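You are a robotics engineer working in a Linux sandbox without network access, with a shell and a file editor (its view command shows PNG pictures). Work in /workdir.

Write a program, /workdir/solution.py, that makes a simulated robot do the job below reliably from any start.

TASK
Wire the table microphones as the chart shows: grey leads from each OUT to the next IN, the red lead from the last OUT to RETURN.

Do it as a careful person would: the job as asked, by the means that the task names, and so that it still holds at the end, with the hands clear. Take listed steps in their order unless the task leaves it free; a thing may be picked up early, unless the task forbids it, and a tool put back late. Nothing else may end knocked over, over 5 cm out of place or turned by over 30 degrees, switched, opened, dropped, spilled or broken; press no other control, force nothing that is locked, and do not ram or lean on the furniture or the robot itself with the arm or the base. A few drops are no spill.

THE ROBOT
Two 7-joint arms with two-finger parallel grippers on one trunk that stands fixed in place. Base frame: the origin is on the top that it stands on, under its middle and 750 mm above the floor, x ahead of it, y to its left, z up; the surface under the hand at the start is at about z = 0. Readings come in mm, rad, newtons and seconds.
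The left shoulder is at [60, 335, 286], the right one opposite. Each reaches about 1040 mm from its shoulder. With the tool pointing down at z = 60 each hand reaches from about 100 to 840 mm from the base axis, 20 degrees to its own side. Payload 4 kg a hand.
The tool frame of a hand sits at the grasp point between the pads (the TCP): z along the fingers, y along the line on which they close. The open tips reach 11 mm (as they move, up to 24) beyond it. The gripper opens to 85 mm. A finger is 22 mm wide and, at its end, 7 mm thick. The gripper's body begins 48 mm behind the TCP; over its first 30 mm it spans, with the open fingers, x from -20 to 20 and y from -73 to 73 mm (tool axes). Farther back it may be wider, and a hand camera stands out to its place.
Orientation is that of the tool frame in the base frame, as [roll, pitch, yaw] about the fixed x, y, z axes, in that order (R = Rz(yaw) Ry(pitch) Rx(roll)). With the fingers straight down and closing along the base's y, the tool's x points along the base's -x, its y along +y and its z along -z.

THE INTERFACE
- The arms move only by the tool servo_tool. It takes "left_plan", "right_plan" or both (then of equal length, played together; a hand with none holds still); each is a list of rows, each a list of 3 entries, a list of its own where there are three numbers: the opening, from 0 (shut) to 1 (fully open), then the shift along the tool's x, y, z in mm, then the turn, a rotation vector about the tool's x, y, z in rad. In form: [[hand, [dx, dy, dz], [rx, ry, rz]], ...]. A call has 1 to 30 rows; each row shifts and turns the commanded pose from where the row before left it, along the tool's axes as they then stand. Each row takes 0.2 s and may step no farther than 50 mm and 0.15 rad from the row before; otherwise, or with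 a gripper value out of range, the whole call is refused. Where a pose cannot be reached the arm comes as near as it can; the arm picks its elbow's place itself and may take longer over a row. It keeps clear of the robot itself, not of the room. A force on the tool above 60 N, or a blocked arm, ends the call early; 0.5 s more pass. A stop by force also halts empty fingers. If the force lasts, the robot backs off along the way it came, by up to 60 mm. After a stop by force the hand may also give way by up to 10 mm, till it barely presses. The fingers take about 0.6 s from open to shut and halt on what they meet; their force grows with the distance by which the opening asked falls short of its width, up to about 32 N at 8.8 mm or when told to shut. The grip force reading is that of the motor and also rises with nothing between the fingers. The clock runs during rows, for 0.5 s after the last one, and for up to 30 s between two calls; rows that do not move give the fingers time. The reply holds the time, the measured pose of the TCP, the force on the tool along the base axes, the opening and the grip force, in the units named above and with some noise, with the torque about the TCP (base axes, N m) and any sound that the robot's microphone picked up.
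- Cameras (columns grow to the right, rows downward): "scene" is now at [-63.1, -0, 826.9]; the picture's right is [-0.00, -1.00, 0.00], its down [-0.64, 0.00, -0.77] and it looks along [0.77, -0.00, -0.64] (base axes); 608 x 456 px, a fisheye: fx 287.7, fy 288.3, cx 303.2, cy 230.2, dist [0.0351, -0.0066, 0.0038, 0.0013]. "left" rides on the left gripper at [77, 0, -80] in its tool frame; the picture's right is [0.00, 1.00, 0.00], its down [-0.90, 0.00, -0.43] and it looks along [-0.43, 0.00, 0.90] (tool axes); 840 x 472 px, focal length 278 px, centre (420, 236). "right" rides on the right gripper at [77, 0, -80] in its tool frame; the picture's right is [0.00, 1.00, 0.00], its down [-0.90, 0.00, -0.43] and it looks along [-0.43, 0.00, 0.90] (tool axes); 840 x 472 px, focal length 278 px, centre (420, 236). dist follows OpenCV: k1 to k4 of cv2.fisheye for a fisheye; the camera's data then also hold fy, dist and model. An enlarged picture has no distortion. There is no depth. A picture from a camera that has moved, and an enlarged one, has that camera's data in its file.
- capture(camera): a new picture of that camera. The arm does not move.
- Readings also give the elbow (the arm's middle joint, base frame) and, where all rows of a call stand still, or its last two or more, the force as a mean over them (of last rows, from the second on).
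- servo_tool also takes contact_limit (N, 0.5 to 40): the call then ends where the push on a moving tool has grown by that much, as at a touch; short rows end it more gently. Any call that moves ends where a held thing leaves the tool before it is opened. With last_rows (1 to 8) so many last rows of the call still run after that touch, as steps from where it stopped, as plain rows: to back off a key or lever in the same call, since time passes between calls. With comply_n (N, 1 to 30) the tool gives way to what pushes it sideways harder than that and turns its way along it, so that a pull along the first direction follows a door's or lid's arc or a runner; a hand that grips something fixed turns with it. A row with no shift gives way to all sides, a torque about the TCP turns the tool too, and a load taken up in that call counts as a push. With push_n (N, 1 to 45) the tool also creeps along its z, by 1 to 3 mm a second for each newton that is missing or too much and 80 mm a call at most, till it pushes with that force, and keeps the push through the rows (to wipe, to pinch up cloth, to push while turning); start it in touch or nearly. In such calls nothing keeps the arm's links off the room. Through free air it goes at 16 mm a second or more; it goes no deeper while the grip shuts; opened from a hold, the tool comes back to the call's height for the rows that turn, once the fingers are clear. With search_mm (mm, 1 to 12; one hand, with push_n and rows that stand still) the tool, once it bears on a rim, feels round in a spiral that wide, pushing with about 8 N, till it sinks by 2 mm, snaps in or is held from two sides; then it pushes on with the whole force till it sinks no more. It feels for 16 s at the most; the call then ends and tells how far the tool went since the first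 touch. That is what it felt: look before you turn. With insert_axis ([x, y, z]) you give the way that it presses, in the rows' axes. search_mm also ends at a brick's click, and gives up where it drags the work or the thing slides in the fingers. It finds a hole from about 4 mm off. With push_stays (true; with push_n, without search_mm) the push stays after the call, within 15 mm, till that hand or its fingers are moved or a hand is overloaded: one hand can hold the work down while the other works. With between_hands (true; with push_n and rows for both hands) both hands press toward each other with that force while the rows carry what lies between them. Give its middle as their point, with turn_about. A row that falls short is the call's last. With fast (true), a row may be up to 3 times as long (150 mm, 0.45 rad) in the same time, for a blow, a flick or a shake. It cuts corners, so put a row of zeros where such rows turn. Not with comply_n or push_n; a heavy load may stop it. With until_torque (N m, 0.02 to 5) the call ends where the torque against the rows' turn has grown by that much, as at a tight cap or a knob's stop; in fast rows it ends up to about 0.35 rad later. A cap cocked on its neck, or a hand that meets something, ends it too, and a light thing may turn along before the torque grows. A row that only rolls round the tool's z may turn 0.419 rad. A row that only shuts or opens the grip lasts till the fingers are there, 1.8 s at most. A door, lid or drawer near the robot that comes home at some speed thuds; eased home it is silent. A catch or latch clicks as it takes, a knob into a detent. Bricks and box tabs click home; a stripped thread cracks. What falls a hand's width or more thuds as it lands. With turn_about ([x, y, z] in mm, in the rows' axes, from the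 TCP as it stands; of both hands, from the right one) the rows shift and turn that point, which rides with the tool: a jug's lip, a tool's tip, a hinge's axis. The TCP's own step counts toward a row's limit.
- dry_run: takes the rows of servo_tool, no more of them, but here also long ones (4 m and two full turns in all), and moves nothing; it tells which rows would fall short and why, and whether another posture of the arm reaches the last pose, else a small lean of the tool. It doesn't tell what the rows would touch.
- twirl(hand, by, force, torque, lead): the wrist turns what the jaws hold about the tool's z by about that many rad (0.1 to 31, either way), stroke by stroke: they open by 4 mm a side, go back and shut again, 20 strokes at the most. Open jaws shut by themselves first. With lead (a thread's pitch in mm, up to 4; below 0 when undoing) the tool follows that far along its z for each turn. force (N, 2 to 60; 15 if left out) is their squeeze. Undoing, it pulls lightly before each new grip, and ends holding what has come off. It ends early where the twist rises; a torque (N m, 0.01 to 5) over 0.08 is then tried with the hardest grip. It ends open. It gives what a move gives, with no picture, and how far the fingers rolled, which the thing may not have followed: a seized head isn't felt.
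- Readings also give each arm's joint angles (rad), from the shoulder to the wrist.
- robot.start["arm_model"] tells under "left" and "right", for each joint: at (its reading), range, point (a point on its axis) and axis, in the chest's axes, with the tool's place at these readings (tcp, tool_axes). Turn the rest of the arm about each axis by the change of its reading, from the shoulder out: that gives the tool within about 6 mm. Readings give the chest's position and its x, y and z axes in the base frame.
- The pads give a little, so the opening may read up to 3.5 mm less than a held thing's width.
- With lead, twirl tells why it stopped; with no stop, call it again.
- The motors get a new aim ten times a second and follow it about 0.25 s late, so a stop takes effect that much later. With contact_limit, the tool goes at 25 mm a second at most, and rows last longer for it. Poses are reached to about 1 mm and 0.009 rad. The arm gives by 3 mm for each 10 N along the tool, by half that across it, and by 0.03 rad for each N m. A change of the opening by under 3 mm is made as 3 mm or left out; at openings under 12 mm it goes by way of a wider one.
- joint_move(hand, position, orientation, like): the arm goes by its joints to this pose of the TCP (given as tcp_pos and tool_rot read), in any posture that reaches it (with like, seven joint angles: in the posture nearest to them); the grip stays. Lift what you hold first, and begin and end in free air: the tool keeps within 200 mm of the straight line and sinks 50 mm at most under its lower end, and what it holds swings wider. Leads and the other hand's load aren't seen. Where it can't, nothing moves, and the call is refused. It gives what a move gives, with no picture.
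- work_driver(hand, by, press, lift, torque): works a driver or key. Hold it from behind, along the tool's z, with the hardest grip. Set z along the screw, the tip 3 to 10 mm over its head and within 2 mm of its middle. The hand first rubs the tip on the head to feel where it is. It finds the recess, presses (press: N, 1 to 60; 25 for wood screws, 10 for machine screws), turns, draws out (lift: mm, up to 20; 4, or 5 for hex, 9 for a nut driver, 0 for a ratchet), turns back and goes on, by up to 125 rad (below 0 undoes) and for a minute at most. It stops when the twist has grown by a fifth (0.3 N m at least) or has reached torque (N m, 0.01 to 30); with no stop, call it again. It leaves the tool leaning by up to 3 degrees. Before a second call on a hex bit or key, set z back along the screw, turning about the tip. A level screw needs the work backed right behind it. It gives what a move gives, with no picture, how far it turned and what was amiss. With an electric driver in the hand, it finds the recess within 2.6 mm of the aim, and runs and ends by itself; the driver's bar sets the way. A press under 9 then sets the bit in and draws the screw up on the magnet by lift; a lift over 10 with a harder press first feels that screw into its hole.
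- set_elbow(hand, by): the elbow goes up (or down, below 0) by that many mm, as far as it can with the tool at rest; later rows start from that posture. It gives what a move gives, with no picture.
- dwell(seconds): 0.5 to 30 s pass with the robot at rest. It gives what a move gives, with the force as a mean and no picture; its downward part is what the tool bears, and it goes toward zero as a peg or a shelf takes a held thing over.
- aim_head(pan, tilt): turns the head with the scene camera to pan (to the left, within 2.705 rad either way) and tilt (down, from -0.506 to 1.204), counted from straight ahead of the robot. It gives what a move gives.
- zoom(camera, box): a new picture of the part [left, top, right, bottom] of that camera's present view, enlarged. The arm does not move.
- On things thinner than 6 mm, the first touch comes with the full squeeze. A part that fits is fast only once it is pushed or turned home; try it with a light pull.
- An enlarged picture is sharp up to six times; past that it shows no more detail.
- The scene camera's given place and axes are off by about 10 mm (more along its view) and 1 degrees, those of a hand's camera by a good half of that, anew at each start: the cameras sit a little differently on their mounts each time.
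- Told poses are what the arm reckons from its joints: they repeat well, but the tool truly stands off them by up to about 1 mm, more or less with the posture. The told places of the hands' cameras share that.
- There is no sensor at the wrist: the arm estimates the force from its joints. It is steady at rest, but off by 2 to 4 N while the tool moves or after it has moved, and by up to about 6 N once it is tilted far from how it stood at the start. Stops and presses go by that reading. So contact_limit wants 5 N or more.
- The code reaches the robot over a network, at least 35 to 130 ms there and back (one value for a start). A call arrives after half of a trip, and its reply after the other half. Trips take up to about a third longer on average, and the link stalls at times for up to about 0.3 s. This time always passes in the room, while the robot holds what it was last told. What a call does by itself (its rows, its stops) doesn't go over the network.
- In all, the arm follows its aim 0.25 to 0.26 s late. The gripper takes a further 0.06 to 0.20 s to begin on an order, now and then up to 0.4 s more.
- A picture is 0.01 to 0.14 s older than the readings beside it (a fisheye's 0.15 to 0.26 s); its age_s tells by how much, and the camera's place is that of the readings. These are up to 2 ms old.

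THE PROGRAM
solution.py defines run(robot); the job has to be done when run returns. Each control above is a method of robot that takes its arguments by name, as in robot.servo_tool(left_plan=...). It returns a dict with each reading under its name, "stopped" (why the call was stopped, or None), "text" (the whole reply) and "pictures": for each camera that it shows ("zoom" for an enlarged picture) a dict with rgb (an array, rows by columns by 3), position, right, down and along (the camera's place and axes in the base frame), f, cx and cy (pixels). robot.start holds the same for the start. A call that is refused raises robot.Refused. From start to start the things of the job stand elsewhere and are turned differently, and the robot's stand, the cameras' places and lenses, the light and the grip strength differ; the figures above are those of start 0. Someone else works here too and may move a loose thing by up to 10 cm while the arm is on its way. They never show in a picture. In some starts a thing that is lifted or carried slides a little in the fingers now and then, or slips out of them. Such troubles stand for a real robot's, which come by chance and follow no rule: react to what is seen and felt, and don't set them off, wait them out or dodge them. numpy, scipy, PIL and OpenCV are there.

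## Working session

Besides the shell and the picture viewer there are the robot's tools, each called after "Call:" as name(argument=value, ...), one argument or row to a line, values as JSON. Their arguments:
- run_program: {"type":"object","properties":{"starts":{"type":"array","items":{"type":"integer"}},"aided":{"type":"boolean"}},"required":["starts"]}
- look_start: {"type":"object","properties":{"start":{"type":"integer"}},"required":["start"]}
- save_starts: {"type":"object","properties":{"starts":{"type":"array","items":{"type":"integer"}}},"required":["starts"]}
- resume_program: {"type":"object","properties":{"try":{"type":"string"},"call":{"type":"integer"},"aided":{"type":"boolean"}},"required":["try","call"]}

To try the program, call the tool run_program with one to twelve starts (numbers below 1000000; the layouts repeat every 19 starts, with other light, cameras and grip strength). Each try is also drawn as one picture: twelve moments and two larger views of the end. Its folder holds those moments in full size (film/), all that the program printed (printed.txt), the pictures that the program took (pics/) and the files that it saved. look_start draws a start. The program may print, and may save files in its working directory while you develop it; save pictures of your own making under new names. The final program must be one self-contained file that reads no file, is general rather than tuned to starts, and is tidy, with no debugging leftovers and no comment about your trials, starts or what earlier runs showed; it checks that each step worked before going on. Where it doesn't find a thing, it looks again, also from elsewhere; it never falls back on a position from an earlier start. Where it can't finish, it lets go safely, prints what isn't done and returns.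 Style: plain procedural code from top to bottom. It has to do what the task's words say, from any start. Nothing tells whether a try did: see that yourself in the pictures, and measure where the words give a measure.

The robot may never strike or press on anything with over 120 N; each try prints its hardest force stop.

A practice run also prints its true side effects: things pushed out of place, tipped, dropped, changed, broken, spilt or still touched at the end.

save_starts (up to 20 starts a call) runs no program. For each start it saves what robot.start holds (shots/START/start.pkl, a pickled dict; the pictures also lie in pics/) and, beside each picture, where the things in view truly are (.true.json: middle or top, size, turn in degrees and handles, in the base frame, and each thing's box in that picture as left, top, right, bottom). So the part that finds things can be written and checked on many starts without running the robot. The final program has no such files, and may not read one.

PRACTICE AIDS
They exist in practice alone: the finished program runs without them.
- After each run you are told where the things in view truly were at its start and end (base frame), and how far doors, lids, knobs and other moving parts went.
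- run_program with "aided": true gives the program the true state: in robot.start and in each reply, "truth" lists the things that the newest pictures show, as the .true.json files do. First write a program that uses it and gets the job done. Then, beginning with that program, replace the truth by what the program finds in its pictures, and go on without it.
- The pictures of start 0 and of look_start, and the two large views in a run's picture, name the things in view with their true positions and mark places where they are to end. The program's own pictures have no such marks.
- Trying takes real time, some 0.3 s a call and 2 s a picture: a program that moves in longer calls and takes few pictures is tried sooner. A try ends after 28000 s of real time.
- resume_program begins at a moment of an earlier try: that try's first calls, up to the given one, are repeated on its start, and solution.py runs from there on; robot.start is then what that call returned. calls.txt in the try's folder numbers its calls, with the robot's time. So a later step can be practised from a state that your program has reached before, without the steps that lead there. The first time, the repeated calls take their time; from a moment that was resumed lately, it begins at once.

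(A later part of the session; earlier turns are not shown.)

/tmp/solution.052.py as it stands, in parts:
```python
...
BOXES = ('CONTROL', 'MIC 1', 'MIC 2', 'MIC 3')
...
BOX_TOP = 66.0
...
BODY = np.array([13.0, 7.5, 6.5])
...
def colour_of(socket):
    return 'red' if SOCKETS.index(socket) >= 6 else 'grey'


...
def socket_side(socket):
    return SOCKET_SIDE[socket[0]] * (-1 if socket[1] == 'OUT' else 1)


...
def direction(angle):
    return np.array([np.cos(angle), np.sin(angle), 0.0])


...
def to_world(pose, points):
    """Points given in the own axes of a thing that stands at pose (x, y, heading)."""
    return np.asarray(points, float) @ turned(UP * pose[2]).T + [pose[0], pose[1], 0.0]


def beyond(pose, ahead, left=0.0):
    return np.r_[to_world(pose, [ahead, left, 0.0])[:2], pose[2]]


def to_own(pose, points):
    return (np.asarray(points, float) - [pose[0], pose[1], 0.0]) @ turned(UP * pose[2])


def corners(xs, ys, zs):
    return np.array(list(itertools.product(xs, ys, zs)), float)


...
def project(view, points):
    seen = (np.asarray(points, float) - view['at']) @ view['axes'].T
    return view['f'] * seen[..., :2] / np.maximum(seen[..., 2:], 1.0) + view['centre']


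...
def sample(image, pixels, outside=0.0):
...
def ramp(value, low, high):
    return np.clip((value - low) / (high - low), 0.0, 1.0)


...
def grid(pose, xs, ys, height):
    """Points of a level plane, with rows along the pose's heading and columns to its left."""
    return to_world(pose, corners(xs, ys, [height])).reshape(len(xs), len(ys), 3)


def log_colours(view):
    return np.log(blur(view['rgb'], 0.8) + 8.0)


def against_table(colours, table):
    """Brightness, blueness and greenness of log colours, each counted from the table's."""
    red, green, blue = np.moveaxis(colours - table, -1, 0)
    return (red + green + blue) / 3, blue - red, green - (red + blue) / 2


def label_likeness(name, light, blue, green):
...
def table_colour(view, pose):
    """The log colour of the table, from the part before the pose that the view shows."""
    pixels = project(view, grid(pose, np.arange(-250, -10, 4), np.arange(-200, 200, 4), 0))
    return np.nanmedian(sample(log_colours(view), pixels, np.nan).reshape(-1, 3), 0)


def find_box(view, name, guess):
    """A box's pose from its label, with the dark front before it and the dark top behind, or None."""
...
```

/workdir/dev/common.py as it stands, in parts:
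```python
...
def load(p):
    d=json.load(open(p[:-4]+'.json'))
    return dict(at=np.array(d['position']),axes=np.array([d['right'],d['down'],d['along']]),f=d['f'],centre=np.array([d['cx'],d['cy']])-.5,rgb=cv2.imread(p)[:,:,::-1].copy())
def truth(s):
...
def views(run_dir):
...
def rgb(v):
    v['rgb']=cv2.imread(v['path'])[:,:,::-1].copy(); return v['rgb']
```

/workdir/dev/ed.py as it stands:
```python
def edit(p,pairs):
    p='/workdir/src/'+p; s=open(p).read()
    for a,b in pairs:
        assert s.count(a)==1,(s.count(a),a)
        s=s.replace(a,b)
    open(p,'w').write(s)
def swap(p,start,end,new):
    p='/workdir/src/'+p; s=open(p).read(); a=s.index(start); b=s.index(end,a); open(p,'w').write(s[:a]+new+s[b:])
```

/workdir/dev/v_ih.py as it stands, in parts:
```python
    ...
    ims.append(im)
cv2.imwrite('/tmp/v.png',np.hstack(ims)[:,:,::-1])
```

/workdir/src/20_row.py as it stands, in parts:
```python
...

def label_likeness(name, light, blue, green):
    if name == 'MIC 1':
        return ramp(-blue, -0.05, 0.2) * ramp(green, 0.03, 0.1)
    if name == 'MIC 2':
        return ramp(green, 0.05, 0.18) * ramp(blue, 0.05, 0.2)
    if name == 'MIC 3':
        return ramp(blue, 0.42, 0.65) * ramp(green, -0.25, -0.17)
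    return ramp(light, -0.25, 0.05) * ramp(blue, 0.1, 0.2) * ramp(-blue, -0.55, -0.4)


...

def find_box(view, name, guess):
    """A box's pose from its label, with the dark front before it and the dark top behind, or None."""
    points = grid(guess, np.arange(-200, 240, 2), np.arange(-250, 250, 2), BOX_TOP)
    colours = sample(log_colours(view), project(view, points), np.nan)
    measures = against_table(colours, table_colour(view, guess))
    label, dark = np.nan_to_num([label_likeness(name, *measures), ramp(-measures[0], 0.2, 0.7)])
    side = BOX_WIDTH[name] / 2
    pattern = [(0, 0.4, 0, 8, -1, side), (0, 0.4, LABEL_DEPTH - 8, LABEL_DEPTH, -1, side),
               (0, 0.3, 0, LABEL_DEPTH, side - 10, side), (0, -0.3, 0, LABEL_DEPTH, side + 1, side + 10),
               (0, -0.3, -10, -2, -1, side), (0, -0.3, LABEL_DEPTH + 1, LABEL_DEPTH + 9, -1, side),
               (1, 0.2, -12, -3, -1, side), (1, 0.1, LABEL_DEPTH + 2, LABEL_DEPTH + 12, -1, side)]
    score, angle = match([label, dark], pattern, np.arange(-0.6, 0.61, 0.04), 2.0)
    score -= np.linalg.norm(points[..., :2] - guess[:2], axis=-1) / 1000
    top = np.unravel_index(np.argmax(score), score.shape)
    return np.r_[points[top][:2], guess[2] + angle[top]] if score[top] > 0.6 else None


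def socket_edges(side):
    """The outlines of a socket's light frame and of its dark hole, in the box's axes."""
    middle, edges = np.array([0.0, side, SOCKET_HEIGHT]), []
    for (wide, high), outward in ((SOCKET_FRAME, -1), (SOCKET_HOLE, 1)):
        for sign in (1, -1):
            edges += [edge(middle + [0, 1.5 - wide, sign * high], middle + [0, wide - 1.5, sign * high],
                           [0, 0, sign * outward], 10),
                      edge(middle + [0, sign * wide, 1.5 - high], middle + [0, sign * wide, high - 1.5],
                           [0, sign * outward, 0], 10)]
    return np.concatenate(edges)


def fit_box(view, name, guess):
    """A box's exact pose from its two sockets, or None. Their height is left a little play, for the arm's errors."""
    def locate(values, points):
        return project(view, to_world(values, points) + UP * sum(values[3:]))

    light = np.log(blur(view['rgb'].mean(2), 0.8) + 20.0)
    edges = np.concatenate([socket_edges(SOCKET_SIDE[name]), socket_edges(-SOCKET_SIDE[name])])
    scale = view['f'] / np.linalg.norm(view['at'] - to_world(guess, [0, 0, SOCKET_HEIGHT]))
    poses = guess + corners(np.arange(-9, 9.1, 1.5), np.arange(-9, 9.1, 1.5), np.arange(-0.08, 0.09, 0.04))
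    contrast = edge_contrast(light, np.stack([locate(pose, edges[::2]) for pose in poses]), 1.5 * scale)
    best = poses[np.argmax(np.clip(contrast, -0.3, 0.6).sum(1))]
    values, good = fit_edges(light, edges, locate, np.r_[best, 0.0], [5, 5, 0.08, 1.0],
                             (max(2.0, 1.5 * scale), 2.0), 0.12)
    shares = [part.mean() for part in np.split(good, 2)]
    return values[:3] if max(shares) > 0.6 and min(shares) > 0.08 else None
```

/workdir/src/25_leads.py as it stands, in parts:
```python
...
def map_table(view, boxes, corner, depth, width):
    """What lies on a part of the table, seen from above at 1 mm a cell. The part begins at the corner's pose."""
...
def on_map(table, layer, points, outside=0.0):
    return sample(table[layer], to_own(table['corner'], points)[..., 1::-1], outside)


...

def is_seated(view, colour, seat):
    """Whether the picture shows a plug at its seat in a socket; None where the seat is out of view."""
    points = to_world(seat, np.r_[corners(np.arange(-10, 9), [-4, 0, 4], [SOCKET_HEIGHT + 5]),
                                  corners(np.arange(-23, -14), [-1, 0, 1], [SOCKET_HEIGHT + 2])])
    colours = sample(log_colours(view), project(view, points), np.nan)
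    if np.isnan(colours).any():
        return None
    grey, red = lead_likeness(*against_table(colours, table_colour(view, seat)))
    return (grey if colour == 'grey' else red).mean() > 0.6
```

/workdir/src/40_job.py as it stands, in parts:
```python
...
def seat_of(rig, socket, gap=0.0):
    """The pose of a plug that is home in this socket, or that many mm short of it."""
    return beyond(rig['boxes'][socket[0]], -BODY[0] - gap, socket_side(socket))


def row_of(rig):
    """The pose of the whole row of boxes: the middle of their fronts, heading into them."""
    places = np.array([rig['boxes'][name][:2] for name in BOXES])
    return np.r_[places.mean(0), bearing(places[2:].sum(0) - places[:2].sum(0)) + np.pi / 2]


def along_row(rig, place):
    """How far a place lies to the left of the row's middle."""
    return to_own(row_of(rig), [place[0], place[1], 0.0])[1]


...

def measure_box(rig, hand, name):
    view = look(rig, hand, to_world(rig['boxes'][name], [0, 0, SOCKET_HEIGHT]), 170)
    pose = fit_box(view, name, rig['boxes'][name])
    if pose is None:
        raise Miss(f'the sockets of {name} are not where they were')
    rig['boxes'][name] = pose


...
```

```bash
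cd /workdir && sed -n 1,40p dev/common.py; cat > dev/t_lab.py <<'E'
exec(open('/workdir/dev/common.py').read())
import sys
out=[]
for d in sorted(glob.glob('/workdir/runs/0[3-5]*_start*')):
    if not os.path.exists(d+'/views.pkl'): continue
    try: V=views(d)
    except Exception as e: print(d,e); continue
    S=[v for v in V if v['tag']=='survey']
    if not S: continue
    seen=set()
    for i,v in enumerate(V):
        if v['tag']!='survey': continue
        # the boxes' poses as known after this view
        nxt=next((w for w in V[i+1:]),None)
        if nxt is None: continue
        for name in BOXES:
            if (name,v['hand']) in seen: continue
            M=[w for w in V[i+1:] if w['tag']=='pick_plug']
            pose=(M[-1] if M else nxt)['boxes'][name]
            px=project(v,to_world(pose,corners([0,44],[-60,60],[66])))
            if px.min()<5 or px[:,0].max()>835 or px[:,1].max()>465: continue
            seen.add((name,v['hand']))
            v['rgb']=rgb(v)
            pts=grid(pose,np.r_[3:7,37:41],np.arange(-55,55,2),BOX_TOP)
            c=sample(log_colours(v),project(v,pts),np.nan)
            t=table_colour(v,pose); m=[np.nanmedian(x) for x in against_table(c,t)]
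            top=sample(log_colours(v),project(v,grid(pose,np.arange(-12,-3),np.arange(-55,55,2),BOX_TOP)),np.nan)
            mt=[np.nanmedian(x) for x in against_table(top,t)]
            out.append((os.path.basename(d),i,name,*m,float(label_likeness(name,*m)),*mt,*t))
            del v['rgb']
pickle.dump(out,open('/tmp/lab.pkl','wb'))
E
time python dev/t_lab.py 2>&1 | tail -5
```

```text
import json,glob,pickle,cv2,numpy as np,sys
np.set_printoptions(precision=2,suppress=True,linewidth=200)
for f in sorted(glob.glob('/workdir/src/*.py')): exec(compile(open(f).read(),f,'exec'))
def load(p):
    d=json.load(open(p[:-4]+'.json'))
    return dict(at=np.array(d['position']),axes=np.array([d['right'],d['down'],d['along']]),f=d['f'],centre=np.array([d['cx'],d['cy']])-.5,rgb=cv2.imread(p)[:,:,::-1].copy())
def truth(s):
    seen={}
    for c in ['scene','left','right']:
        for t in json.load(open(f'/workdir/shots/{s%19}/pics/000_{c}.true.json'))['things']:
            seen[(t['name'],tuple(t['centre']))]=t
    boxes={};plugs=[]
    for t in seen.values():
        if 'yaw' not in t: continue
        h=np.radians(t['yaw']+90)
        for n,k in zip(BOXES,('contr','yellow','green','blue')):
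            if t['name'].startswith(k): boxes[n]=np.r_[(np.array(t['centre'])-(65 if k=='contr' else 82.5)*direction(h))[:2],wrap(h)]
        if 'plug' in t['name']: plugs.append((t['name'].split()[0],np.r_[t['centre'][:2],wrap(h)]))
    return boxes,plugs
def tile(name,ims,c,w=None):
    if w: ims=[cv2.resize(i,(w,int(i.shape[0]*w/i.shape[1])),interpolation=cv2.INTER_AREA) for i in ims]
    H=max(i.shape[0] for i in ims);W=max(i.shape[1] for i in ims)
    ims=[np.pad(i if i.ndim==3 else np.dstack([i]*3),((0,H-i.shape[0]),(0,W-i.shape[1]),(0,0))) for i in ims]
    while len(ims)%c: ims.append(np.zeros_like(ims[0]))
    cv2.imwrite(name,np.vstack([np.hstack(ims[i:i+c]) for i in range(0,len(ims),c)])[:,:,::-1])
def views(run_dir):
    V=pickle.load(open(run_dir+'/views.pkl','rb'))
    P=sorted(glob.glob(run_dir+'/pics/*_zoom.png'),key=lambda p:int(p.split('/')[-1].split('_')[0]))
    J=[json.load(open(p[:-4]+'.json')) for p in P]
    k=0
    for v in V:
        while not(abs(J[k]['f']-v['f'])<0.6 and abs(J[k]['cx']-.5-v['centre'][0])<0.6 and abs(J[k]['cy']-.5-v['centre'][1])<0.6): k+=1
        v['path']=P[k]; k+=1
    return V
def rgb(v):
    v['rgb']=cv2.imread(v['path'])[:,:,::-1].copy(); return v['rgb']
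Traceback (most recent call last):
  File "/workdir/dev/t_lab.py", line 5, in <module>
    if not os.path.exists(d+'/views.pkl'): continue
           ^^
NameError: name 'os' is not defined. Did you forget to import 'os'?
real	0m0.367s
user	0m0.491s
sys	0m0.055s
```

```bash
cd /workdir && sed -i 's/^import sys/import sys,os/' dev/t_lab.py && time python dev/t_lab.py 2>&1 | tail -5; cat > dev/t_lab2.py <<'E'
import pickle,numpy as np
np.set_printoptions(precision=2,suppress=True,linewidth=200)
O=pickle.load(open('/tmp/lab.pkl','rb'))
for name in ('CONTROL','MIC 1','MIC 2','MIC 3'):
    R=[o for o in O if o[2]==name]; A=np.array([o[3:] for o in R])
    print(name,len(R))
    for k,n in enumerate(('light','blue','green','like','front light','front blue')):
        print('  ',n,np.nanpercentile(A[:,k],[0,1,5,25,50,75,95,99,100]))
    for o in sorted(R,key=lambda o:o[6])[:6]: print('    ',o[0],o[1],np.array(o[3:]))
E
python dev/t_lab2.py
```

```text
CONTROL 208
   light [-0.21  0.12  0.22  0.31  0.36  0.39  0.43  0.46  0.47]
   blue [0.11 0.13 0.16 0.21 0.24 0.25 0.27 0.28 0.28]
   green [-0.07 -0.05 -0.04 -0.04 -0.03 -0.03 -0.02 -0.    0.01]
   like [0.02 0.16 0.6  1.   1.   1.   1.   1.   1.  ]
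   front light [-1.06 -0.98 -0.9  -0.77 -0.69 -0.56 -0.27  0.09  0.25]
   front blue [-0.03 -0.02  0.01  0.06  0.09  0.13  0.2   0.22  0.23]
     054_start243 0 [-0.21  0.12 -0.03  0.02 -0.56  0.07 -0.02  5.42  5.39  5.3 ]
     033_start59 0 [ 0.26  0.11 -0.01  0.1  -0.75  0.14 -0.05  5.36  5.32  5.25]
     054_start243 1 [-0.07  0.13 -0.02  0.15 -0.97  0.14 -0.03  5.26  5.21  5.11]
     035_start1006 0 [ 0.32  0.13  0.01  0.25 -0.68  0.13 -0.03  5.19  5.24  5.19]
     045_start169 0 [ 0.47  0.13 -0.01  0.34 -0.6   0.05 -0.03  5.13  5.1   5.03]
     051_start224 1 [ 0.27  0.14 -0.    0.44 -0.5   0.18 -0.04  5.35  5.29  5.23]
MIC 1 211
   light [-0.89 -0.85 -0.68 -0.09 -0.    0.05  0.13  0.17  0.24]
   blue [-1.33 -1.27 -1.2  -0.99 -0.82 -0.62 -0.39 -0.15 -0.03]
   green [0.02 0.09 0.22 0.34 0.4  0.45 0.54 0.57 0.6 ]
   like [0.   0.69 1.   1.   1.   1.   1.   1.   1.  ]
   front light [-1.14 -1.09 -1.06 -0.99 -0.9  -0.74 -0.44 -0.03  0.08]
   front blue [-0.89 -0.87 -0.64 -0.    0.06  0.1   0.15  0.17  0.2 ]
     048_start1028 1 [-0.89 -0.03  0.02  0.    0.08 -0.72  0.38  5.21  5.12  4.98]
     048_start1028 0 [-0.88 -0.05  0.03  0.   -0.01 -0.63  0.33  5.1   5.02  4.86]
     040_start97 0 [-0.85 -0.14  0.09  0.66  0.   -0.86  0.45  5.28  5.17  4.99]
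     030_start35 0 [-0.02 -0.98  0.41  1.   -0.81  0.1  -0.02  5.04  5.04  4.98]
     030_start54 0 [-0.14 -0.75  0.4   1.   -0.51 -0.06  0.    5.29  5.2   5.06]
     030_start73 0 [-0.09 -1.11  0.5   1.   -0.94  0.07 -0.02  5.23  5.14  4.97]
MIC 2 211
   light [-0.87 -0.73 -0.59 -0.4  -0.36 -0.31 -0.26 -0.22 -0.15]
   blue [0.25 0.28 0.32 0.36 0.41 0.43 0.46 0.48 0.49]
   green [-0.04 -0.04 -0.02  0.45  0.62  0.68  0.72  0.73  0.74]
   like [0. 0. 0. 1. 1. 1. 1. 1. 1.]
   front light [-1.09 -1.08 -1.04 -0.98 -0.89 -0.76 -0.33 -0.19  0.2 ]
   front blue [0.   0.06 0.09 0.12 0.15 0.18 0.37 0.41 0.44]
     033_start53 0 [-0.54  0.31 -0.03  0.   -0.24  0.38  0.67  5.06  5.03  4.88]
     033_start53 1 [-0.5   0.32 -0.01  0.   -0.28  0.38  0.62  5.08  5.04  4.89]
     033_start72 0 [-0.47  0.34 -0.02  0.   -0.42  0.4   0.68  4.92  4.82  4.64]
     033_start72 1 [-0.47  0.35 -0.03  0.   -0.36  0.44  0.71  4.93  4.82  4.62]
     035_start1002 0 [-0.39  0.25  0.01  0.   -0.6   0.   -0.01  5.2   5.13  4.96]
     035_start1003 0 [-0.58  0.3  -0.02  0.   -0.21  0.33  0.55  5.22  5.14  4.99]
MIC 3 147
   light [-0.89 -0.69 -0.63 -0.47 -0.35 -0.3  -0.25 -0.19 -0.17]
   blue [0.31 0.32 0.34 0.39 1.16 1.39 1.47 1.51 1.53]
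   green [-0.12 -0.11 -0.1  -0.08 -0.07 -0.06 -0.05 -0.04 -0.04]
   like [0. 0. 0. 0. 1. 1. 1. 1. 1.]
   front light [-1.02 -1.01 -0.95 -0.83 -0.67 -0.33 -0.2  -0.15 -0.13]
   front blue [0.07 0.07 0.12 0.15 0.21 1.17 1.37 1.4  1.41]
     030_start35 0 [-0.56  0.32 -0.06  0.   -0.34  1.38 -0.09  4.92  4.91  4.83]
     030_start54 0 [-0.42  0.32 -0.05  0.   -0.21  1.21 -0.1   5.16  5.05  4.88]
     030_start73 0 [-0.38  0.38 -0.06  0.   -0.33  1.23 -0.11  5.08  4.97  4.8 ]
     030_start92 0 [-0.64  0.31 -0.06  0.   -0.33  1.39 -0.08  4.88  4.85  4.69]
     031_start42 0 [-0.53  0.36 -0.05  0.   -0.18  1.14 -0.11  4.94  4.86  4.74]
     031_start43 0 [-0.7   0.34 -0.05  0.   -0.29  1.28 -0.09  5.01  4.98  4.86]
real	0m23.058s
user	0m17.430s
sys	0m2.923s
```

```bash
cd /workdir && cat > dev/t_grey.py <<'E'
exec(open('/workdir/dev/common.py').read())
import sys,os,re
T={}
def true_plugs(n):
    if n%19 not in T: T[n%19]=truth(n)
    return T[n%19]
out=[]
for d in sorted(glob.glob('/workdir/runs/0[3-5]*_start*')):
    if not os.path.exists(d+'/views.pkl'): continue
    n=int(d.split('start')[1])
    try: V=views(d)
    except Exception as e: continue
    if not V or V[0]['tag']!='survey' or V[0]['call']>30: continue
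    B,P=true_plugs(n)
    v=V[0]; rgb(v); L=log_colours(v); row=row_of({'boxes':V[1]['boxes']}) if len(V)>1 else None
    if row is None: continue
    t=table_colour(v,beyond(row,0,0))
    vals={}
    for col in ('grey','red'):
        M=[]
        for c,p in P:
            if c!=col: continue
            px=project(v,to_world(p,corners(np.arange(-8,6),np.arange(-3,4),[10])))
            x=sample(L,px,np.nan)
            if np.isnan(x).any(): continue
            M.append([np.median(m) for m in against_table(x,t)])
        vals[col]=np.median(M,0) if M else np.full(3,np.nan)
    lab=np.full(3,np.nan)
    if 'CONTROL' in B:
        x=sample(L,project(v,grid(B['CONTROL'],np.arange(8,36),np.arange(-60,60,2),BOX_TOP)),np.nan).reshape(-1,3)
        x=x[np.isfinite(x[:,0])]
        if len(x)>300:
            x=x[x.mean(1)>np.percentile(x.mean(1),60)]; lab=np.array([np.median(m) for m in against_table(x,t)])
    out.append((os.path.basename(d),*vals['grey'],*vals['red'],*lab,*t))
pickle.dump(out,open('/tmp/grey.pkl','wb'))
A=np.array([o[1:] for o in out]); print(len(A))
for k,n in enumerate('grey_light grey_blue grey_green red_light red_blue red_green lab_light lab_blue lab_green tr tg tb'.split()):
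    print(n,np.nanpercentile(A[:,k],[0,1,5,25,50,75,95,99,100]))
for o in sorted(out,key=lambda o:o[2])[:10]: print(o[0],np.array(o[1:]))
E
python dev/t_grey.py
```

```text
140
grey_light [0.12 0.12 0.13 0.17 0.19 0.21 0.24 0.26 0.27]
grey_blue [0.23 0.25 0.27 0.28 0.29 0.3  0.32 0.33 0.33]
grey_green [-0.04 -0.04 -0.04 -0.03 -0.03 -0.03 -0.03 -0.02 -0.02]
red_light [-0.8  -0.73 -0.61 -0.51 -0.42 -0.35 -0.23 -0.08 -0.01]
red_blue [-1.09 -1.04 -1.   -0.93 -0.87 -0.79 -0.69 -0.59 -0.54]
red_green [-0.56 -0.55 -0.54 -0.52 -0.5  -0.48 -0.46 -0.38 -0.35]
lab_light [0.25 0.26 0.36 0.43 0.47 0.51 0.55 0.58 0.59]
lab_blue [0.11 0.13 0.17 0.21 0.26 0.27 0.29 0.31 0.31]
lab_green [-0.07 -0.06 -0.05 -0.04 -0.04 -0.03 -0.02 -0.01 -0.01]
tr [4.81 4.84 4.89 5.   5.11 5.21 5.3  5.38 5.4 ]
tg [4.73 4.77 4.83 4.94 5.05 5.13 5.23 5.32 5.35]
tb [4.54 4.58 4.65 4.79 4.9  4.99 5.1  5.2  5.22]
036_start1018 [ 0.24  0.23 -0.02 -0.44 -0.9  -0.49   nan   nan   nan  5.34  5.29  5.2 ]
033_start59 [ 0.19  0.25 -0.02 -0.42 -0.87 -0.48  0.34  0.11 -0.01  5.28  5.24  5.17]
051_start226 [ 0.24  0.25 -0.03 -0.33 -0.79 -0.46  0.39  0.2  -0.02  5.27  5.2   5.07]
031_start49 [ 0.21  0.25 -0.02 -0.37 -0.88 -0.48  0.36  0.18 -0.02  5.26  5.21  5.11]
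054_start258 [ 0.27  0.26 -0.03 -0.56 -0.66 -0.35  0.41  0.16 -0.03  5.22  5.18  5.06]
048_start1028 [ 0.12  0.27 -0.03 -0.8  -1.01 -0.53  0.33  0.21 -0.04  5.1   5.01  4.85]
035_start1000 [ 0.14  0.27 -0.03 -0.55 -0.99 -0.53  0.25  0.17 -0.05  5.39  5.35  5.22]
054_start230 [ 0.19  0.27 -0.03 -0.49 -0.86 -0.49  0.43  0.21 -0.04  5.19  5.13  4.99]
054_start264 [ 0.23  0.27 -0.03 -0.33 -0.78 -0.47  0.41  0.25 -0.04  5.22  5.13  4.94]
054_start243 [ 0.21  0.27 -0.02 -0.4  -0.87 -0.49  0.38  0.12 -0.03  5.25  5.21  5.12]
```

```bash
cd /workdir && cat > dev/t_box.py <<'E'
exec(open('/workdir/dev/common.py').read())
import sys,os,re,inspect
src=open('/workdir/src/20_row.py').read()
fb=src[src.index('def find_box'):src.index('def socket_edges')]
fb=fb[:fb.index('    top = np.unravel_index')]+'    top = np.unravel_index(np.argmax(score), score.shape)\n    return np.r_[points[top][:2], guess[2] + angle[top]], score[top]\n'
exec(fb.replace('def find_box','def score_box'))
old=label_likeness
def new(name, light, blue, green):
    if name!='CONTROL': return old(name,light,blue,green)
    return ramp(light, -0.25, 0.05) * ramp(blue + np.clip(light, 0, 0.4) / 3, 0.1, 0.2) * ramp(-blue, -0.55, -0.4)
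out=[]
part=int(sys.argv[1])
for d in sorted(glob.glob('/workdir/runs/0[3-5]*_start*'))[part::2]:
    if not os.path.exists(d+'/views.pkl'): continue
    try: V=views(d)
    except Exception as e: continue
    cnt={}
    for i,v in enumerate(V):
        if v['tag']!='survey': continue
        rig={'boxes':v['boxes']}; m=to_own(row_of(rig),v['target'])
        if m[0]<-170: continue
        for name in BOXES:
            if abs(along_row(rig,v['boxes'][name])-m[1])>=280: continue
            key=(name,v['hand'],round(m[1]/60)); cnt[key]=cnt.get(key,0)+1
            if cnt[key]>1: continue
            rgb(v)
            label_likeness=old; p0,s0=score_box(v,name,v['boxes'][name]); p1,s1=p0,s0
            if name=='CONTROL': label_likeness=new; p1,s1=score_box(v,name,v['boxes'][name])
            out.append((os.path.basename(d),i,name,s0,s1,np.linalg.norm((p1-p0)[:2]),np.linalg.norm((p1-v['boxes'][name])[:2]),along_row(rig,p1)-m[1]))
        v.pop('rgb',None)
pickle.dump(out,open(f'/tmp/box{part}.pkl','wb'))
E
(OMP_NUM_THREADS=1 timeout 570 python dev/t_box.py 0 & OMP_NUM_THREADS=1 timeout 570 python dev/t_box.py 1; wait); ls -la /tmp/box?.pkl
```

```text
-rw-r--r-- 1 agent agent 84852 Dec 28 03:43 /tmp/box0.pkl
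-rw-r--r-- 1 agent agent 85842 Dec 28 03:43 /tmp/box1.pkl
```

```bash
cd /workdir && python - <<'E'
import pickle,numpy as np
np.set_printoptions(precision=2,suppress=True,linewidth=200)
O=pickle.load(open('/tmp/box0.pkl','rb'))+pickle.load(open('/tmp/box1.pkl','rb'))
for name in ('CONTROL','MIC 1','MIC 2','MIC 3'):
    R=[o for o in O if o[2]==name]; A=np.array([o[3:] for o in R])
    print(name,len(R))
    for k,n in enumerate(('old','new','shift')):
        if k==0 or name=='CONTROL': print('  ',n,np.nanpercentile(A[:,k],[0,1,5,25,50,75,100]))
    for o in sorted(R,key=lambda o:o[3])[:(9 if name=='CONTROL' else 4)]: print('    ',o[0],o[1],np.array(o[3:]))
    if name=='CONTROL':
        print('  worst new')
        for o in sorted(R,key=lambda o:o[4])[:6]: print('    ',o[0],o[1],np.array(o[3:]))
E
```

```text
CONTROL 329
   old [0.26 0.45 0.82 1.15 1.2  1.23 1.29]
   new [0.42 1.   1.13 1.19 1.22 1.24 1.29]
   shift [0. 0. 0. 0. 0. 0. 6.]
     035_start1006 2 [  0.26   0.42   6.     4.   266.81]
     033_start59 0 [  0.31   0.98   2.83  39.29 269.5 ]
     054_start243 3 [ 0.43  1.16  4.47 23.41 31.14]
     054_start243 1 [ 0.45  1.15  2.83 25.3  82.35]
     054_start243 7 [  0.46   1.14   2.83  25.3  170.03]
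     035_start1006 0 [  0.55   1.18   2.    46.65 125.33]
     045_start169 0 [  0.61   1.17   2.    43.68 279.14]
     047_start154 24 [ 0.69  1.23  2.83  2.   95.87]
     036_start1018 4 [  0.7    1.2    0.     4.47 258.47]
  worst new
     035_start1006 2 [  0.26   0.42   6.     4.   266.81]
     047_start173 0 [  0.89   0.96   0.    59.67 288.83]
     033_start59 0 [  0.31   0.98   2.83  39.29 269.5 ]
     033_start51 0 [  0.98   0.99   0.    71.02 277.3 ]
     045_start127 0 [  1.03   1.04   0.    42.05 268.1 ]
     037_start95 0 [  1.04   1.04   2.    60.3  270.57]
MIC 1 523
   old [1.17 1.2  1.23 1.26 1.28 1.29 1.34]
     044_start114 0 [  1.17   1.17   0.    53.67 121.01]
     035_start1001 0 [  1.18   1.18   0.    57.69 121.6 ]
     033_start68 0 [  1.19   1.19   0.    32.25 107.4 ]
     047_start173 0 [  1.19   1.19   0.    31.24 110.98]
MIC 2 504
   old [1.17 1.21 1.23 1.26 1.28 1.29 1.33]
     035_start1002 81 [   1.17    1.17    0.      2.   -275.6 ]
     048_start1041 0 [   1.18    1.18    0.     22.36 -281.85]
     030_start54 0 [  1.2    1.2    0.    28.64 -48.89]
     047_start186 0 [  1.2    1.2    0.    28.28 -89.01]
MIC 3 332
   old [1.19 1.19 1.21 1.24 1.25 1.27 1.32]
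     047_start207 0 [   1.19    1.19    0.     39.4  -233.1 ]
     031_start39 0 [   1.19    1.19    0.     32.56 -203.47]
     033_start74 5 [   1.19    1.19    0.     24.   -164.57]
     030_start54 3 [  1.19   1.19   0.    26.31 -77.24]
```

```bash
cd /workdir && python - <<'E'
exec(open('dev/ed.py').read())
edit('20_row.py',[('''def label_likeness(name, light, blue, green):
''','''def label_likeness(name, light, blue, green):
    """How much each pixel looks like a box's label. An overexposed white one loses its blueness."""
'''),
('''ramp(light, -0.25, 0.05) * ramp(blue, 0.1, 0.2) * ramp(-blue, -0.55, -0.4)''',
 '''ramp(light, -0.25, 0.05) * ramp(blue + np.clip(light, 0, 0.4) / 3, 0.1, 0.2) * ramp(-blue, -0.55, -0.4)'''),
('''    """A box's pose from its label, with the dark front before it and the dark top behind, or None."""
''','''    """A box's pose from its label, with the dark front before it and the dark top behind, or None.

    A weak match counts only where the sockets bear it out.
    """
'''),
('''    return np.r_[points[top][:2], guess[2] + angle[top]] if score[top] > 0.6 else None
''','''    pose = np.r_[points[top][:2], guess[2] + angle[top]]
    return pose if score[top] > 0.6 else fit_box(view, name, pose) if score[top] > 0.3 else None
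''')])
E
for f in runs/0[3-5]*_start*/calls.txt; do grep -c aim_head $f; done | sort | uniq -c
cat > dev/t_marg.py <<'E'
exec(open('/workdir/dev/common.py').read())
import sys,os,re
s20=open('/workdir/src/20_row.py').read(); s25=open('/workdir/src/25_leads.py').read()
fb=s20[s20.index('def fit_box'):]; exec(fb[:fb.index('    return values[:3]')].replace('def fit_box','def shares_box')+'    return values, shares\n')
fs=s25[s25.index('def is_seated'):]; exec(fs.replace('def is_seated','def seated_share').replace('.mean() > 0.6','.mean()'))
out={'fit':[],'seat':[],'pick':[]}
part=int(sys.argv[1])
for d in sorted(glob.glob('/workdir/runs/0[3-5]*_start*'))[part::2]:
    if not os.path.exists(d+'/views.pkl'): continue
    try: V=views(d)
    except Exception as e: continue
    b=os.path.basename(d); last=None
    for i,v in enumerate(V):
        if v['tag']=='measure_box':
            name=min(BOXES,key=lambda n:np.linalg.norm(v['boxes'][n][:2]-v['target'][:2]))
            if i and V[i-1]['tag']=='measure_box':
                rgb(v); val,sh=shares_box(v,name,v['boxes'][name]); out['fit'].append((b,i,name,max(sh),min(sh),val[3]))
        elif v['tag']=='survey' and v['seated']:
            rig={'boxes':v['boxes']}; m=to_own(row_of(rig),v['target'])
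            if m[0]<-170 or i%2: continue
            rgb(v)
            for s in v['seated']:
                if abs(along_row(rig,v['boxes'][s[0]])-m[1])>=280: continue
                x=seated_share(v,colour_of(s),seat_of(rig,s))
                if x is not None: out['seat'].append((b,i,s,x))
        elif v['tag']=='pick_plug':
            rgb(v); h=v['stance'][3]; plug=np.r_[(v['target']+15*direction(h))[:2],h]
            table=map_table(v,v['boxes'],beyond(plug,-90,-60),150,120)
            body=to_world(plug,corners(np.arange(-10,7),np.arange(-4,5),[0]))
            g,r=[on_map(table,c,body).mean() for c in ('grey','red')]
            out['pick'].append((b,i,g,r,on_map(table,'light',body).mean()))
        v.pop('rgb',None)
pickle.dump(out,open(f'/tmp/marg{part}.pkl','wb'))
E
(OMP_NUM_THREADS=1 timeout 570 python dev/t_marg.py 0 & OMP_NUM_THREADS=1 timeout 570 python dev/t_marg.py 1; wait); ls -la /tmp/marg?.pkl
```

```text
    162 1
-rw-r--r-- 1 agent agent 126316 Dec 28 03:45 /tmp/marg0.pkl
-rw-r--r-- 1 agent agent 120704 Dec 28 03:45 /tmp/marg1.pkl
```

```bash
cd /workdir && python - <<'E'
import pickle,numpy as np
np.set_printoptions(precision=2,suppress=True,linewidth=200)
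a,b=[pickle.load(open(f'/tmp/marg{k}.pkl','rb')) for k in (0,1)]
O={k:a[k]+b[k] for k in a}
P=[0,0.5,1,5,25,50,100]
A=np.array([o[3:] for o in O['fit']]); print('fit',len(A)); [print('  ',n,np.percentile(A[:,k],P)) for k,n in enumerate(('max','min','dz'))]
for o in sorted(O['fit'],key=lambda o:o[3])[:5]+sorted(O['fit'],key=lambda o:o[4])[:5]: print('    ',o[:3],np.array(o[3:]))
for col in ('grey','red'):
    R=[o for o in O['seat'] if (o[2] in (('MIC 3','OUT'),('CONTROL','RETURN')))==(col=='red')]
    print('seat',col,len(R),np.percentile([o[3] for o in R],P))
    for o in sorted(R,key=lambda o:o[3])[:6]: print('    ',o[:3],round(float(o[3]),2))
for k,col in enumerate(('grey','red')):
    R=[o for o in O['pick'] if (o[3]>o[2])==bool(k)]
    print('pick',col,len(R),np.percentile([o[2+k] for o in R],P))
    for o in sorted(R,key=lambda o:o[2+k])[:7]: print('    ',o[:2],np.array(o[2:]))
E
```

```text
fit 1180
   max [0.74 1.   1.   1.   1.   1.   1.  ]
   min [0.24 0.36 0.36 0.38 0.39 1.   1.  ]
   dz [-2.13 -1.45 -1.17 -0.69 -0.14  0.18  2.84]
     ('037_start111', 41, 'CONTROL') [0.74 0.24 1.06]
     ('030_start35', 5, 'MIC 3') [ 1.    1.   -0.13]
     ('030_start35', 13, 'MIC 2') [ 1.    1.   -0.08]
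     ('030_start35', 17, 'MIC 2') [1.   0.39 0.09]
     ('030_start35', 21, 'MIC 1') [1.   1.   0.06]
     ('037_start111', 41, 'CONTROL') [0.74 0.24 1.06]
     ('045_start124', 41, 'CONTROL') [1.   0.34 0.13]
     ('048_start1037', 18, 'MIC 1') [1.   0.34 2.68]
     ('037_start97', 23, 'MIC 1') [ 1.    0.34 -0.5 ]
     ('030_start73', 41, 'CONTROL') [ 1.    0.35 -0.67]
seat grey 2128 [0.   0.44 0.46 0.69 0.98 1.   1.  ]
     ('035_start1002', 76, ('MIC 2', 'OUT')) 0.0
     ('048_start1029', 66, ('MIC 3', 'IN')) 0.0
     ('035_start1002', 72, ('MIC 1', 'IN')) 0.05
     ('033_start74', 40, ('MIC 3', 'IN')) 0.28
     ('035_start1002', 68, ('MIC 1', 'OUT')) 0.3
     ('038_start112', 8, ('MIC 2', 'OUT')) 0.3
seat red 161 [0.07 0.29 0.37 0.78 0.97 1.   1.  ]
     ('048_start1029', 66, ('MIC 3', 'OUT')) 0.07
     ('033_start74', 40, ('MIC 3', 'OUT')) 0.35
     ('045_start123', 34, ('MIC 3', 'OUT')) 0.38
     ('051_start212', 36, ('MIC 3', 'OUT')) 0.63
     ('043_start106', 10, ('MIC 3', 'OUT')) 0.66
     ('051_start227', 34, ('MIC 3', 'OUT')) 0.67
pick grey 996 [0.26 0.77 0.81 0.96 1.   1.   1.  ]
     ('048_start1041', 17) [ 0.26  0.03 -0.18]
     ('035_start1000', 17) [ 0.36  0.14 -0.52]
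     ('035_start1010', 8) [ 0.47  0.   -0.07]
     ('037_start99', 18) [ 0.71  0.24 -0.07]
     ('031_start43', 4) [ 0.76  0.   -0.16]
     ('048_start1037', 11) [ 0.77  0.   -0.2 ]
     ('036_start1023', 10) [ 0.77  0.   -0.04]
pick red 394 [0.17 0.72 0.77 0.94 1.   1.   1.  ]
     ('035_start1000', 19) [ 0.16  0.17 -0.55]
     ('044_start112', 30) [ 0.    0.69 -0.64]
     ('040_start112', 34) [ 0.    0.72 -0.58]
     ('037_start112', 30) [ 0.    0.74 -0.57]
     ('040_start112', 38) [ 0.    0.77 -0.63]
     ('041_start106', 4) [ 0.    0.79 -0.68]
     ('040_start106', 29) [ 0.    0.81 -0.66]
```

```bash
cd /workdir && cat > dev/t_seat.py <<'E'
exec(open('/workdir/dev/common.py').read())
import os
s25=open('/workdir/src/25_leads.py').read()
fs=s25[s25.index('def is_seated'):]; exec(fs.replace('def is_seated','def seated_share').replace('.mean() > 0.6','.mean()'))
a,b=[pickle.load(open(f'/tmp/marg{k}.pkl','rb')) for k in (0,1)]
R=sorted(a['seat']+b['seat'],key=lambda o:o[3])[:330]; R.sort(key=lambda o:o[:2]); out=[]; cur=None
for d,i,s,x in R:
    if d!=cur: V=views('/workdir/runs/'+d); cur=d
    v=V[i]; rgb(v); f=find_box(v,s[0],v['boxes'][s[0]])
    y=None if f is None else seated_share(v,colour_of(s),beyond(f,-BODY[0],socket_side(s)))
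    if y is not None: out.append((float(y),d,i,s,round(float(x),2)))
    v.pop('rgb')
out.sort(); print(np.percentile([o[0] for o in out],[0,1,2,5,10,25,50]))
for o in out[:10]: print(o)
v=views('/workdir/runs/035_start1006')[2]; cv2.imwrite('/tmp/v.png',rgb(v)[:,:,::-1])
print(find_box(v,'CONTROL',v['boxes']['CONTROL']),v['boxes']['CONTROL'])
E
python dev/t_seat.py
```

```text
[0.06 0.76 0.83 0.93 0.96 0.98 1.  ]
(0.05896671488881111, '035_start1002', 72, ('MIC 1', 'IN'), 0.05)
(0.22780601680278778, '035_start1002', 76, ('MIC 2', 'OUT'), 0.0)
(0.7319614887237549, '037_start97', 44, ('MIC 1', 'OUT'), 0.79)
(0.7534002661705017, '037_start97', 38, ('MIC 1', 'OUT'), 0.55)
(0.7828553318977356, '035_start1002', 82, ('MIC 2', 'IN'), 0.86)
(0.7882298231124878, '035_start1002', 62, ('MIC 1', 'IN'), 0.93)
(0.8004804253578186, '035_start1002', 80, ('MIC 2', 'IN'), 0.88)
(0.8461296558380127, '033_start74', 40, ('MIC 1', 'IN'), 0.75)
(0.8536219000816345, '044_start74', 28, ('MIC 1', 'OUT'), 0.9)
(0.871701717376709, '040_start74', 40, ('MIC 2', 'IN'), 0.45)
[692.72 -60.91  -1.6 ] [691.84 -60.72  -1.6 ]
```

View /tmp/v.png

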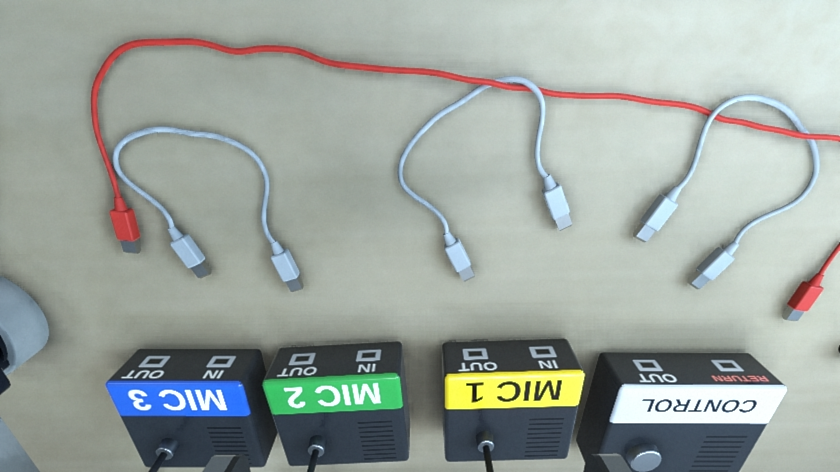

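```bash
cd /workdir && sed -i 's|np.clip(light, 0, 0.4) / 3|np.clip(light, 0, 0.4) / 2|' src/20_row.py && sed -i 's|np.clip(light, 0, 0.4) / 3|np.clip(light, 0, 0.4) / 2|; s|for name in BOXES:|for name in BOXES[:1]:|' dev/t_box.py && (OMP_NUM_THREADS=1 timeout 570 python dev/t_box.py 0 & OMP_NUM_THREADS=1 timeout 570 python dev/t_box.py 1; wait); python - <<'E'
import pickle,numpy as np
np.set_printoptions(precision=2,suppress=True,linewidth=200)
R=pickle.load(open('/tmp/box0.pkl','rb'))+pickle.load(open('/tmp/box1.pkl','rb'))
print(np.percentile([o[4] for o in R],[0,1,5,25,50,100]))
for o in sorted(R,key=lambda o:o[4])[:6]: print('    ',o[0],o[1],np.array(o[3:]))
E
grep -n "label_likeness" src/*.py
```

```text
[0.76 1.04 1.13 1.19 1.22 1.29]
     035_start1006 2 [  0.76   0.76   0.     2.   266.79]
     047_start173 0 [  0.96   0.96   0.    59.67 288.83]
     033_start51 0 [  0.99   0.99   0.    71.02 277.3 ]
     045_start127 0 [  1.04   1.04   0.    42.05 268.1 ]
     037_start95 0 [  1.04   1.04   0.    60.3  270.57]
     033_start59 0 [  1.06   1.06   0.    38.83 271.5 ]
src/20_row.py:20:def label_likeness(name, light, blue, green):
src/20_row.py:43:    labels = [[points[top][:2] for top in peaks(blur(label_likeness(name, *measures), 11), 25, 0.12)[:6]]
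src/20_row.py:92:    label, dark = np.nan_to_num([label_likeness(name, *measures), ramp(-measures[0], 0.2, 0.7)])
```

Call:
save_starts(
  starts=[2000,2001,2002,2003,2004,2005,2006,2007,2008,2009,2010,2011,2012,2013,2014,2015,2016,2017,2018,2019],
)

```text
shots/2000: start.pkl, pics/000_scene.true.json, pics/000_right.true.json, pics/000_left.true.json
shots/2001: start.pkl, pics/000_scene.true.json, pics/000_right.true.json, pics/000_left.true.json
shots/2002: start.pkl, pics/000_scene.true.json, pics/000_right.true.json, pics/000_left.true.json
shots/2003: start.pkl, pics/000_scene.true.json, pics/000_right.true.json, pics/000_left.true.json
shots/2004: start.pkl, pics/000_scene.true.json, pics/000_right.true.json, pics/000_left.true.json
shots/2005: start.pkl, pics/000_scene.true.json, pics/000_right.true.json, pics/000_left.true.json
shots/2006: start.pkl, pics/000_scene.true.json, pics/000_right.true.json, pics/000_left.true.json
shots/2007: start.pkl, pics/000_scene.true.json, pics/000_right.true.json, pics/000_left.true.json
shots/2008: start.pkl, pics/000_scene.true.json, pics/000_right.true.json, pics/000_left.true.json
shots/2009: start.pkl, pics/000_scene.true.json, pics/000_right.true.json, pics/000_left.true.json
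shots/2010: start.pkl, pics/000_scene.true.json, pics/000_right.true.json, pics/000_left.true.json
shots/2011: start.pkl, pics/000_scene.true.json, pics/000_right.true.json, pics/000_left.true.json
shots/2012: start.pkl, pics/000_scene.true.json, pics/000_right.true.json, pics/000_left.true.json
shots/2013: start.pkl, pics/000_scene.true.json, pics/000_right.true.json, pics/000_left.true.json
shots/2014: start.pkl, pics/000_scene.true.json, pics/000_right.true.json, pics/000_left.true.json
shots/2015: start.pkl, pics/000_scene.true.json, pics/000_right.true.json, pics/000_left.true.json
shots/2016: start.pkl, pics/000_scene.true.json, pics/000_right.true.json, pics/000_left.true.json
shots/2017: start.pkl, pics/000_scene.true.json, pics/000_right.true.json, pics/000_left.true.json
shots/2018: start.pkl, pics/000_scene.true.json, pics/000_right.true.json, pics/000_left.true.json
shots/2019: start.pkl, pics/000_scene.true.json, pics/000_right.true.json, pics/000_left.true.json
```

```bash
cd /workdir && cat > dev/screen.py <<'E'
exec(open('/workdir/dev/common.py').read())
import os
def stats(d,n):
    B,P=TR.setdefault(n%19,None) or truth(n); TR[n%19]=(B,P); out={}
    for cam in ('left','right'):
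        v=load(f'{d}/pics/000_{cam}.png'); L=log_colours(v)
        ps=np.array([p for c,p in P]); mid=ps[:,:2].mean(0)
        pts=to_world([*mid,0],corners(np.arange(-150,150,5),np.arange(-150,150,5),[0]))
        x=sample(L,project(v,pts),np.nan); x=x[np.isfinite(x[:,0])]
        if len(x)<300: continue
        t=np.median(x,0); g=v['rgb'].astype(np.float32).mean(2)
        px=np.int32(project(v,pts)); px=px[(px>=2).all(1)&(px[:,0]<838)&(px[:,1]<470)]
        hp=g-cv2.GaussianBlur(g,(0,0),2); noise=np.median(np.abs(hp[px[:,1],px[:,0]]))/np.exp(t.mean())*100
        gm=np.hypot(*np.gradient(g)); g2=np.hypot(*np.gradient(cv2.GaussianBlur(g,(0,0),2))); sharp=np.percentile(gm,99.5)/np.percentile(g2,99.5)
        # the tint of the dark fingers tells the camera's cast
        f=np.log(v['rgb'][420:470,:].reshape(-1,3)+8.0); f=f[f.mean(1)<np.percentile(f.mean(1),15)]; cast=np.median(f[:,2]-f[:,0])
        out[cam]=[t.mean(),t[0]-t[2],t[1]-(t[0]+t[2])/2,noise,sharp,t[0]-t[2]+cast,t.max()]
    return out
TR={}
if __name__=='__main__':
    rows=[]
    for d in sorted(glob.glob('/workdir/runs/0[3-5]*_start*'))+sorted(glob.glob('/workdir/shots/2???')):
        n=int(d.split('start')[-1].split('/')[-1])
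        if not os.path.exists(d+'/pics/000_left.png'): continue
        for cam,s in stats(d,n).items(): rows.append((n,'run' if 'runs' in d else 'new',cam,*s))
    rows=list({r[:3]:r for r in rows}.values())
    for k,name in enumerate(('bright','tint','green','noise','sharp','tint-cast','max')):
        rows.sort(key=lambda r:r[3+k]); f=lambda r:'%d%s%s %.2f'%(r[0],'*' if r[1]=='new' else '',r[2][0],r[3+k])
        print(name,'| low:',', '.join(map(f,rows[:7])),'| med %.2f'%rows[len(rows)//2][3+k],'| high:',', '.join(map(f,rows[::-1][:7])))
    print([r for r in rows if r[0]==243])
E
python dev/screen.py
```

```text
bright | low: 315l 4.66, 1005l 4.66, 2003*l 4.67, 126l 4.69, 1009l 4.70, 1008l 4.72, 2003*r 4.72 | med 4.99 | high: 154r 5.35, 1004r 5.31, 1002r 5.30, 1017l 5.30, 131r 5.29, 308l 5.28, 127l 5.28
tint | low: 1006l -0.00, 167r 0.00, 99l 0.04, 133r 0.05, 2003*r 0.05, 214l 0.06, 1008l 0.06 | med 0.22 | high: 315l 0.66, 249l 0.65, 118r 0.42, 264l 0.40, 97l 0.39, 182l 0.38, 55r 0.37
green | low: 2018*r 0.01, 1020l 0.01, 218l 0.01, 2009*l 0.01, 114l 0.02, 2018*l 0.02, 306l 0.02 | med 0.05 | high: 315l 0.33, 249l 0.19, 97r 0.14, 220l 0.13, 186l 0.13, 258r 0.13, 182l 0.12
noise | low: 1012l 0.44, 39l 0.47, 214r 0.48, 2015*r 0.49, 43l 0.49, 2017*r 0.49, 114l 0.52 | med 0.93 | high: 315l 2.32, 1009l 2.04, 211l 1.88, 163l 1.82, 72l 1.74, 1005r 1.72, 239l 1.71
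sharp | low: 134l 1.91, 54l 1.91, 186l 1.91, 1019r 1.93, 1000r 1.94, 243r 1.97, 245l 1.98 | med 2.78 | high: 119r 4.03, 53l 4.02, 173r 3.98, 188r 3.93, 110l 3.90, 218r 3.87, 212r 3.84
tint-cast | low: 97r 0.12, 53r 0.14, 2011*r 0.14, 148l 0.14, 226r 0.14, 2012*r 0.14, 2016*r 0.14 | med 0.21 | high: 315l 0.72, 249l 0.48, 186l 0.38, 220l 0.35, 182l 0.35, 59l 0.31, 173l 0.29
max | low: 2003*l 4.72, 1009l 4.74, 1008l 4.75, 126l 4.78, 1005l 4.78, 2003*r 4.78, 106l 4.79 | med 5.08 | high: 1002r 5.42, 48r 5.42, 308l 5.41, 154r 5.40, 131r 5.40, 1004r 5.39, 1017l 5.39
[(243, 'run', 'right', np.float32(4.9148097), np.float32(0.18313217), np.float32(0.067020416), np.float32(0.6482824), np.float32(1.967324), np.float64(0.18313217163085938), np.float32(4.9840355)), (243, 'run', 'left', np.float32(5.082684), np.float32(0.17618895), np.float32(0.059584618), np.float32(0.6362634), np.float32(3.5844982), np.float64(0.24072746690783475), np.float32(5.150917))]
```

Call:
save_starts(
  starts=[2020,2021,2022,2023,2024,2025,2026,2027,2028,2029,2030,2031,2032,2033,2034,2035,2036,2037,2038,2039],
)

```text
shots/2020: start.pkl, pics/000_scene.true.json, pics/000_right.true.json, pics/000_left.true.json
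shots/2021: start.pkl, pics/000_scene.true.json, pics/000_right.true.json, pics/000_left.true.json
shots/2022: start.pkl, pics/000_scene.true.json, pics/000_right.true.json, pics/000_left.true.json
shots/2023: start.pkl, pics/000_scene.true.json, pics/000_right.true.json, pics/000_left.true.json
shots/2024: start.pkl, pics/000_scene.true.json, pics/000_right.true.json, pics/000_left.true.json
shots/2025: start.pkl, pics/000_scene.true.json, pics/000_right.true.json, pics/000_left.true.json
shots/2026: start.pkl, pics/000_scene.true.json, pics/000_right.true.json, pics/000_left.true.json
shots/2027: start.pkl, pics/000_scene.true.json, pics/000_right.true.json, pics/000_left.true.json
shots/2028: start.pkl, pics/000_scene.true.json, pics/000_right.true.json, pics/000_left.true.json
shots/2029: start.pkl, pics/000_scene.true.json, pics/000_right.true.json, pics/000_left.true.json
shots/2030: start.pkl, pics/000_scene.true.json, pics/000_right.true.json, pics/000_left.true.json
shots/2031: start.pkl, pics/000_scene.true.json, pics/000_right.true.json, pics/000_left.true.json
shots/2032: start.pkl, pics/000_scene.true.json, pics/000_right.true.json, pics/000_left.true.json
shots/2033: start.pkl, pics/000_scene.true.json, pics/000_right.true.json, pics/000_left.true.json
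shots/2034: start.pkl, pics/000_scene.true.json, pics/000_right.true.json, pics/000_left.true.json
shots/2035: start.pkl, pics/000_scene.true.json, pics/000_right.true.json, pics/000_left.true.json
shots/2036: start.pkl, pics/000_scene.true.json, pics/000_right.true.json, pics/000_left.true.json
shots/2037: start.pkl, pics/000_scene.true.json, pics/000_right.true.json, pics/000_left.true.json
shots/2038: start.pkl, pics/000_scene.true.json, pics/000_right.true.json, pics/000_left.true.json
shots/2039: start.pkl, pics/000_scene.true.json, pics/000_right.true.json, pics/000_left.true.json
```

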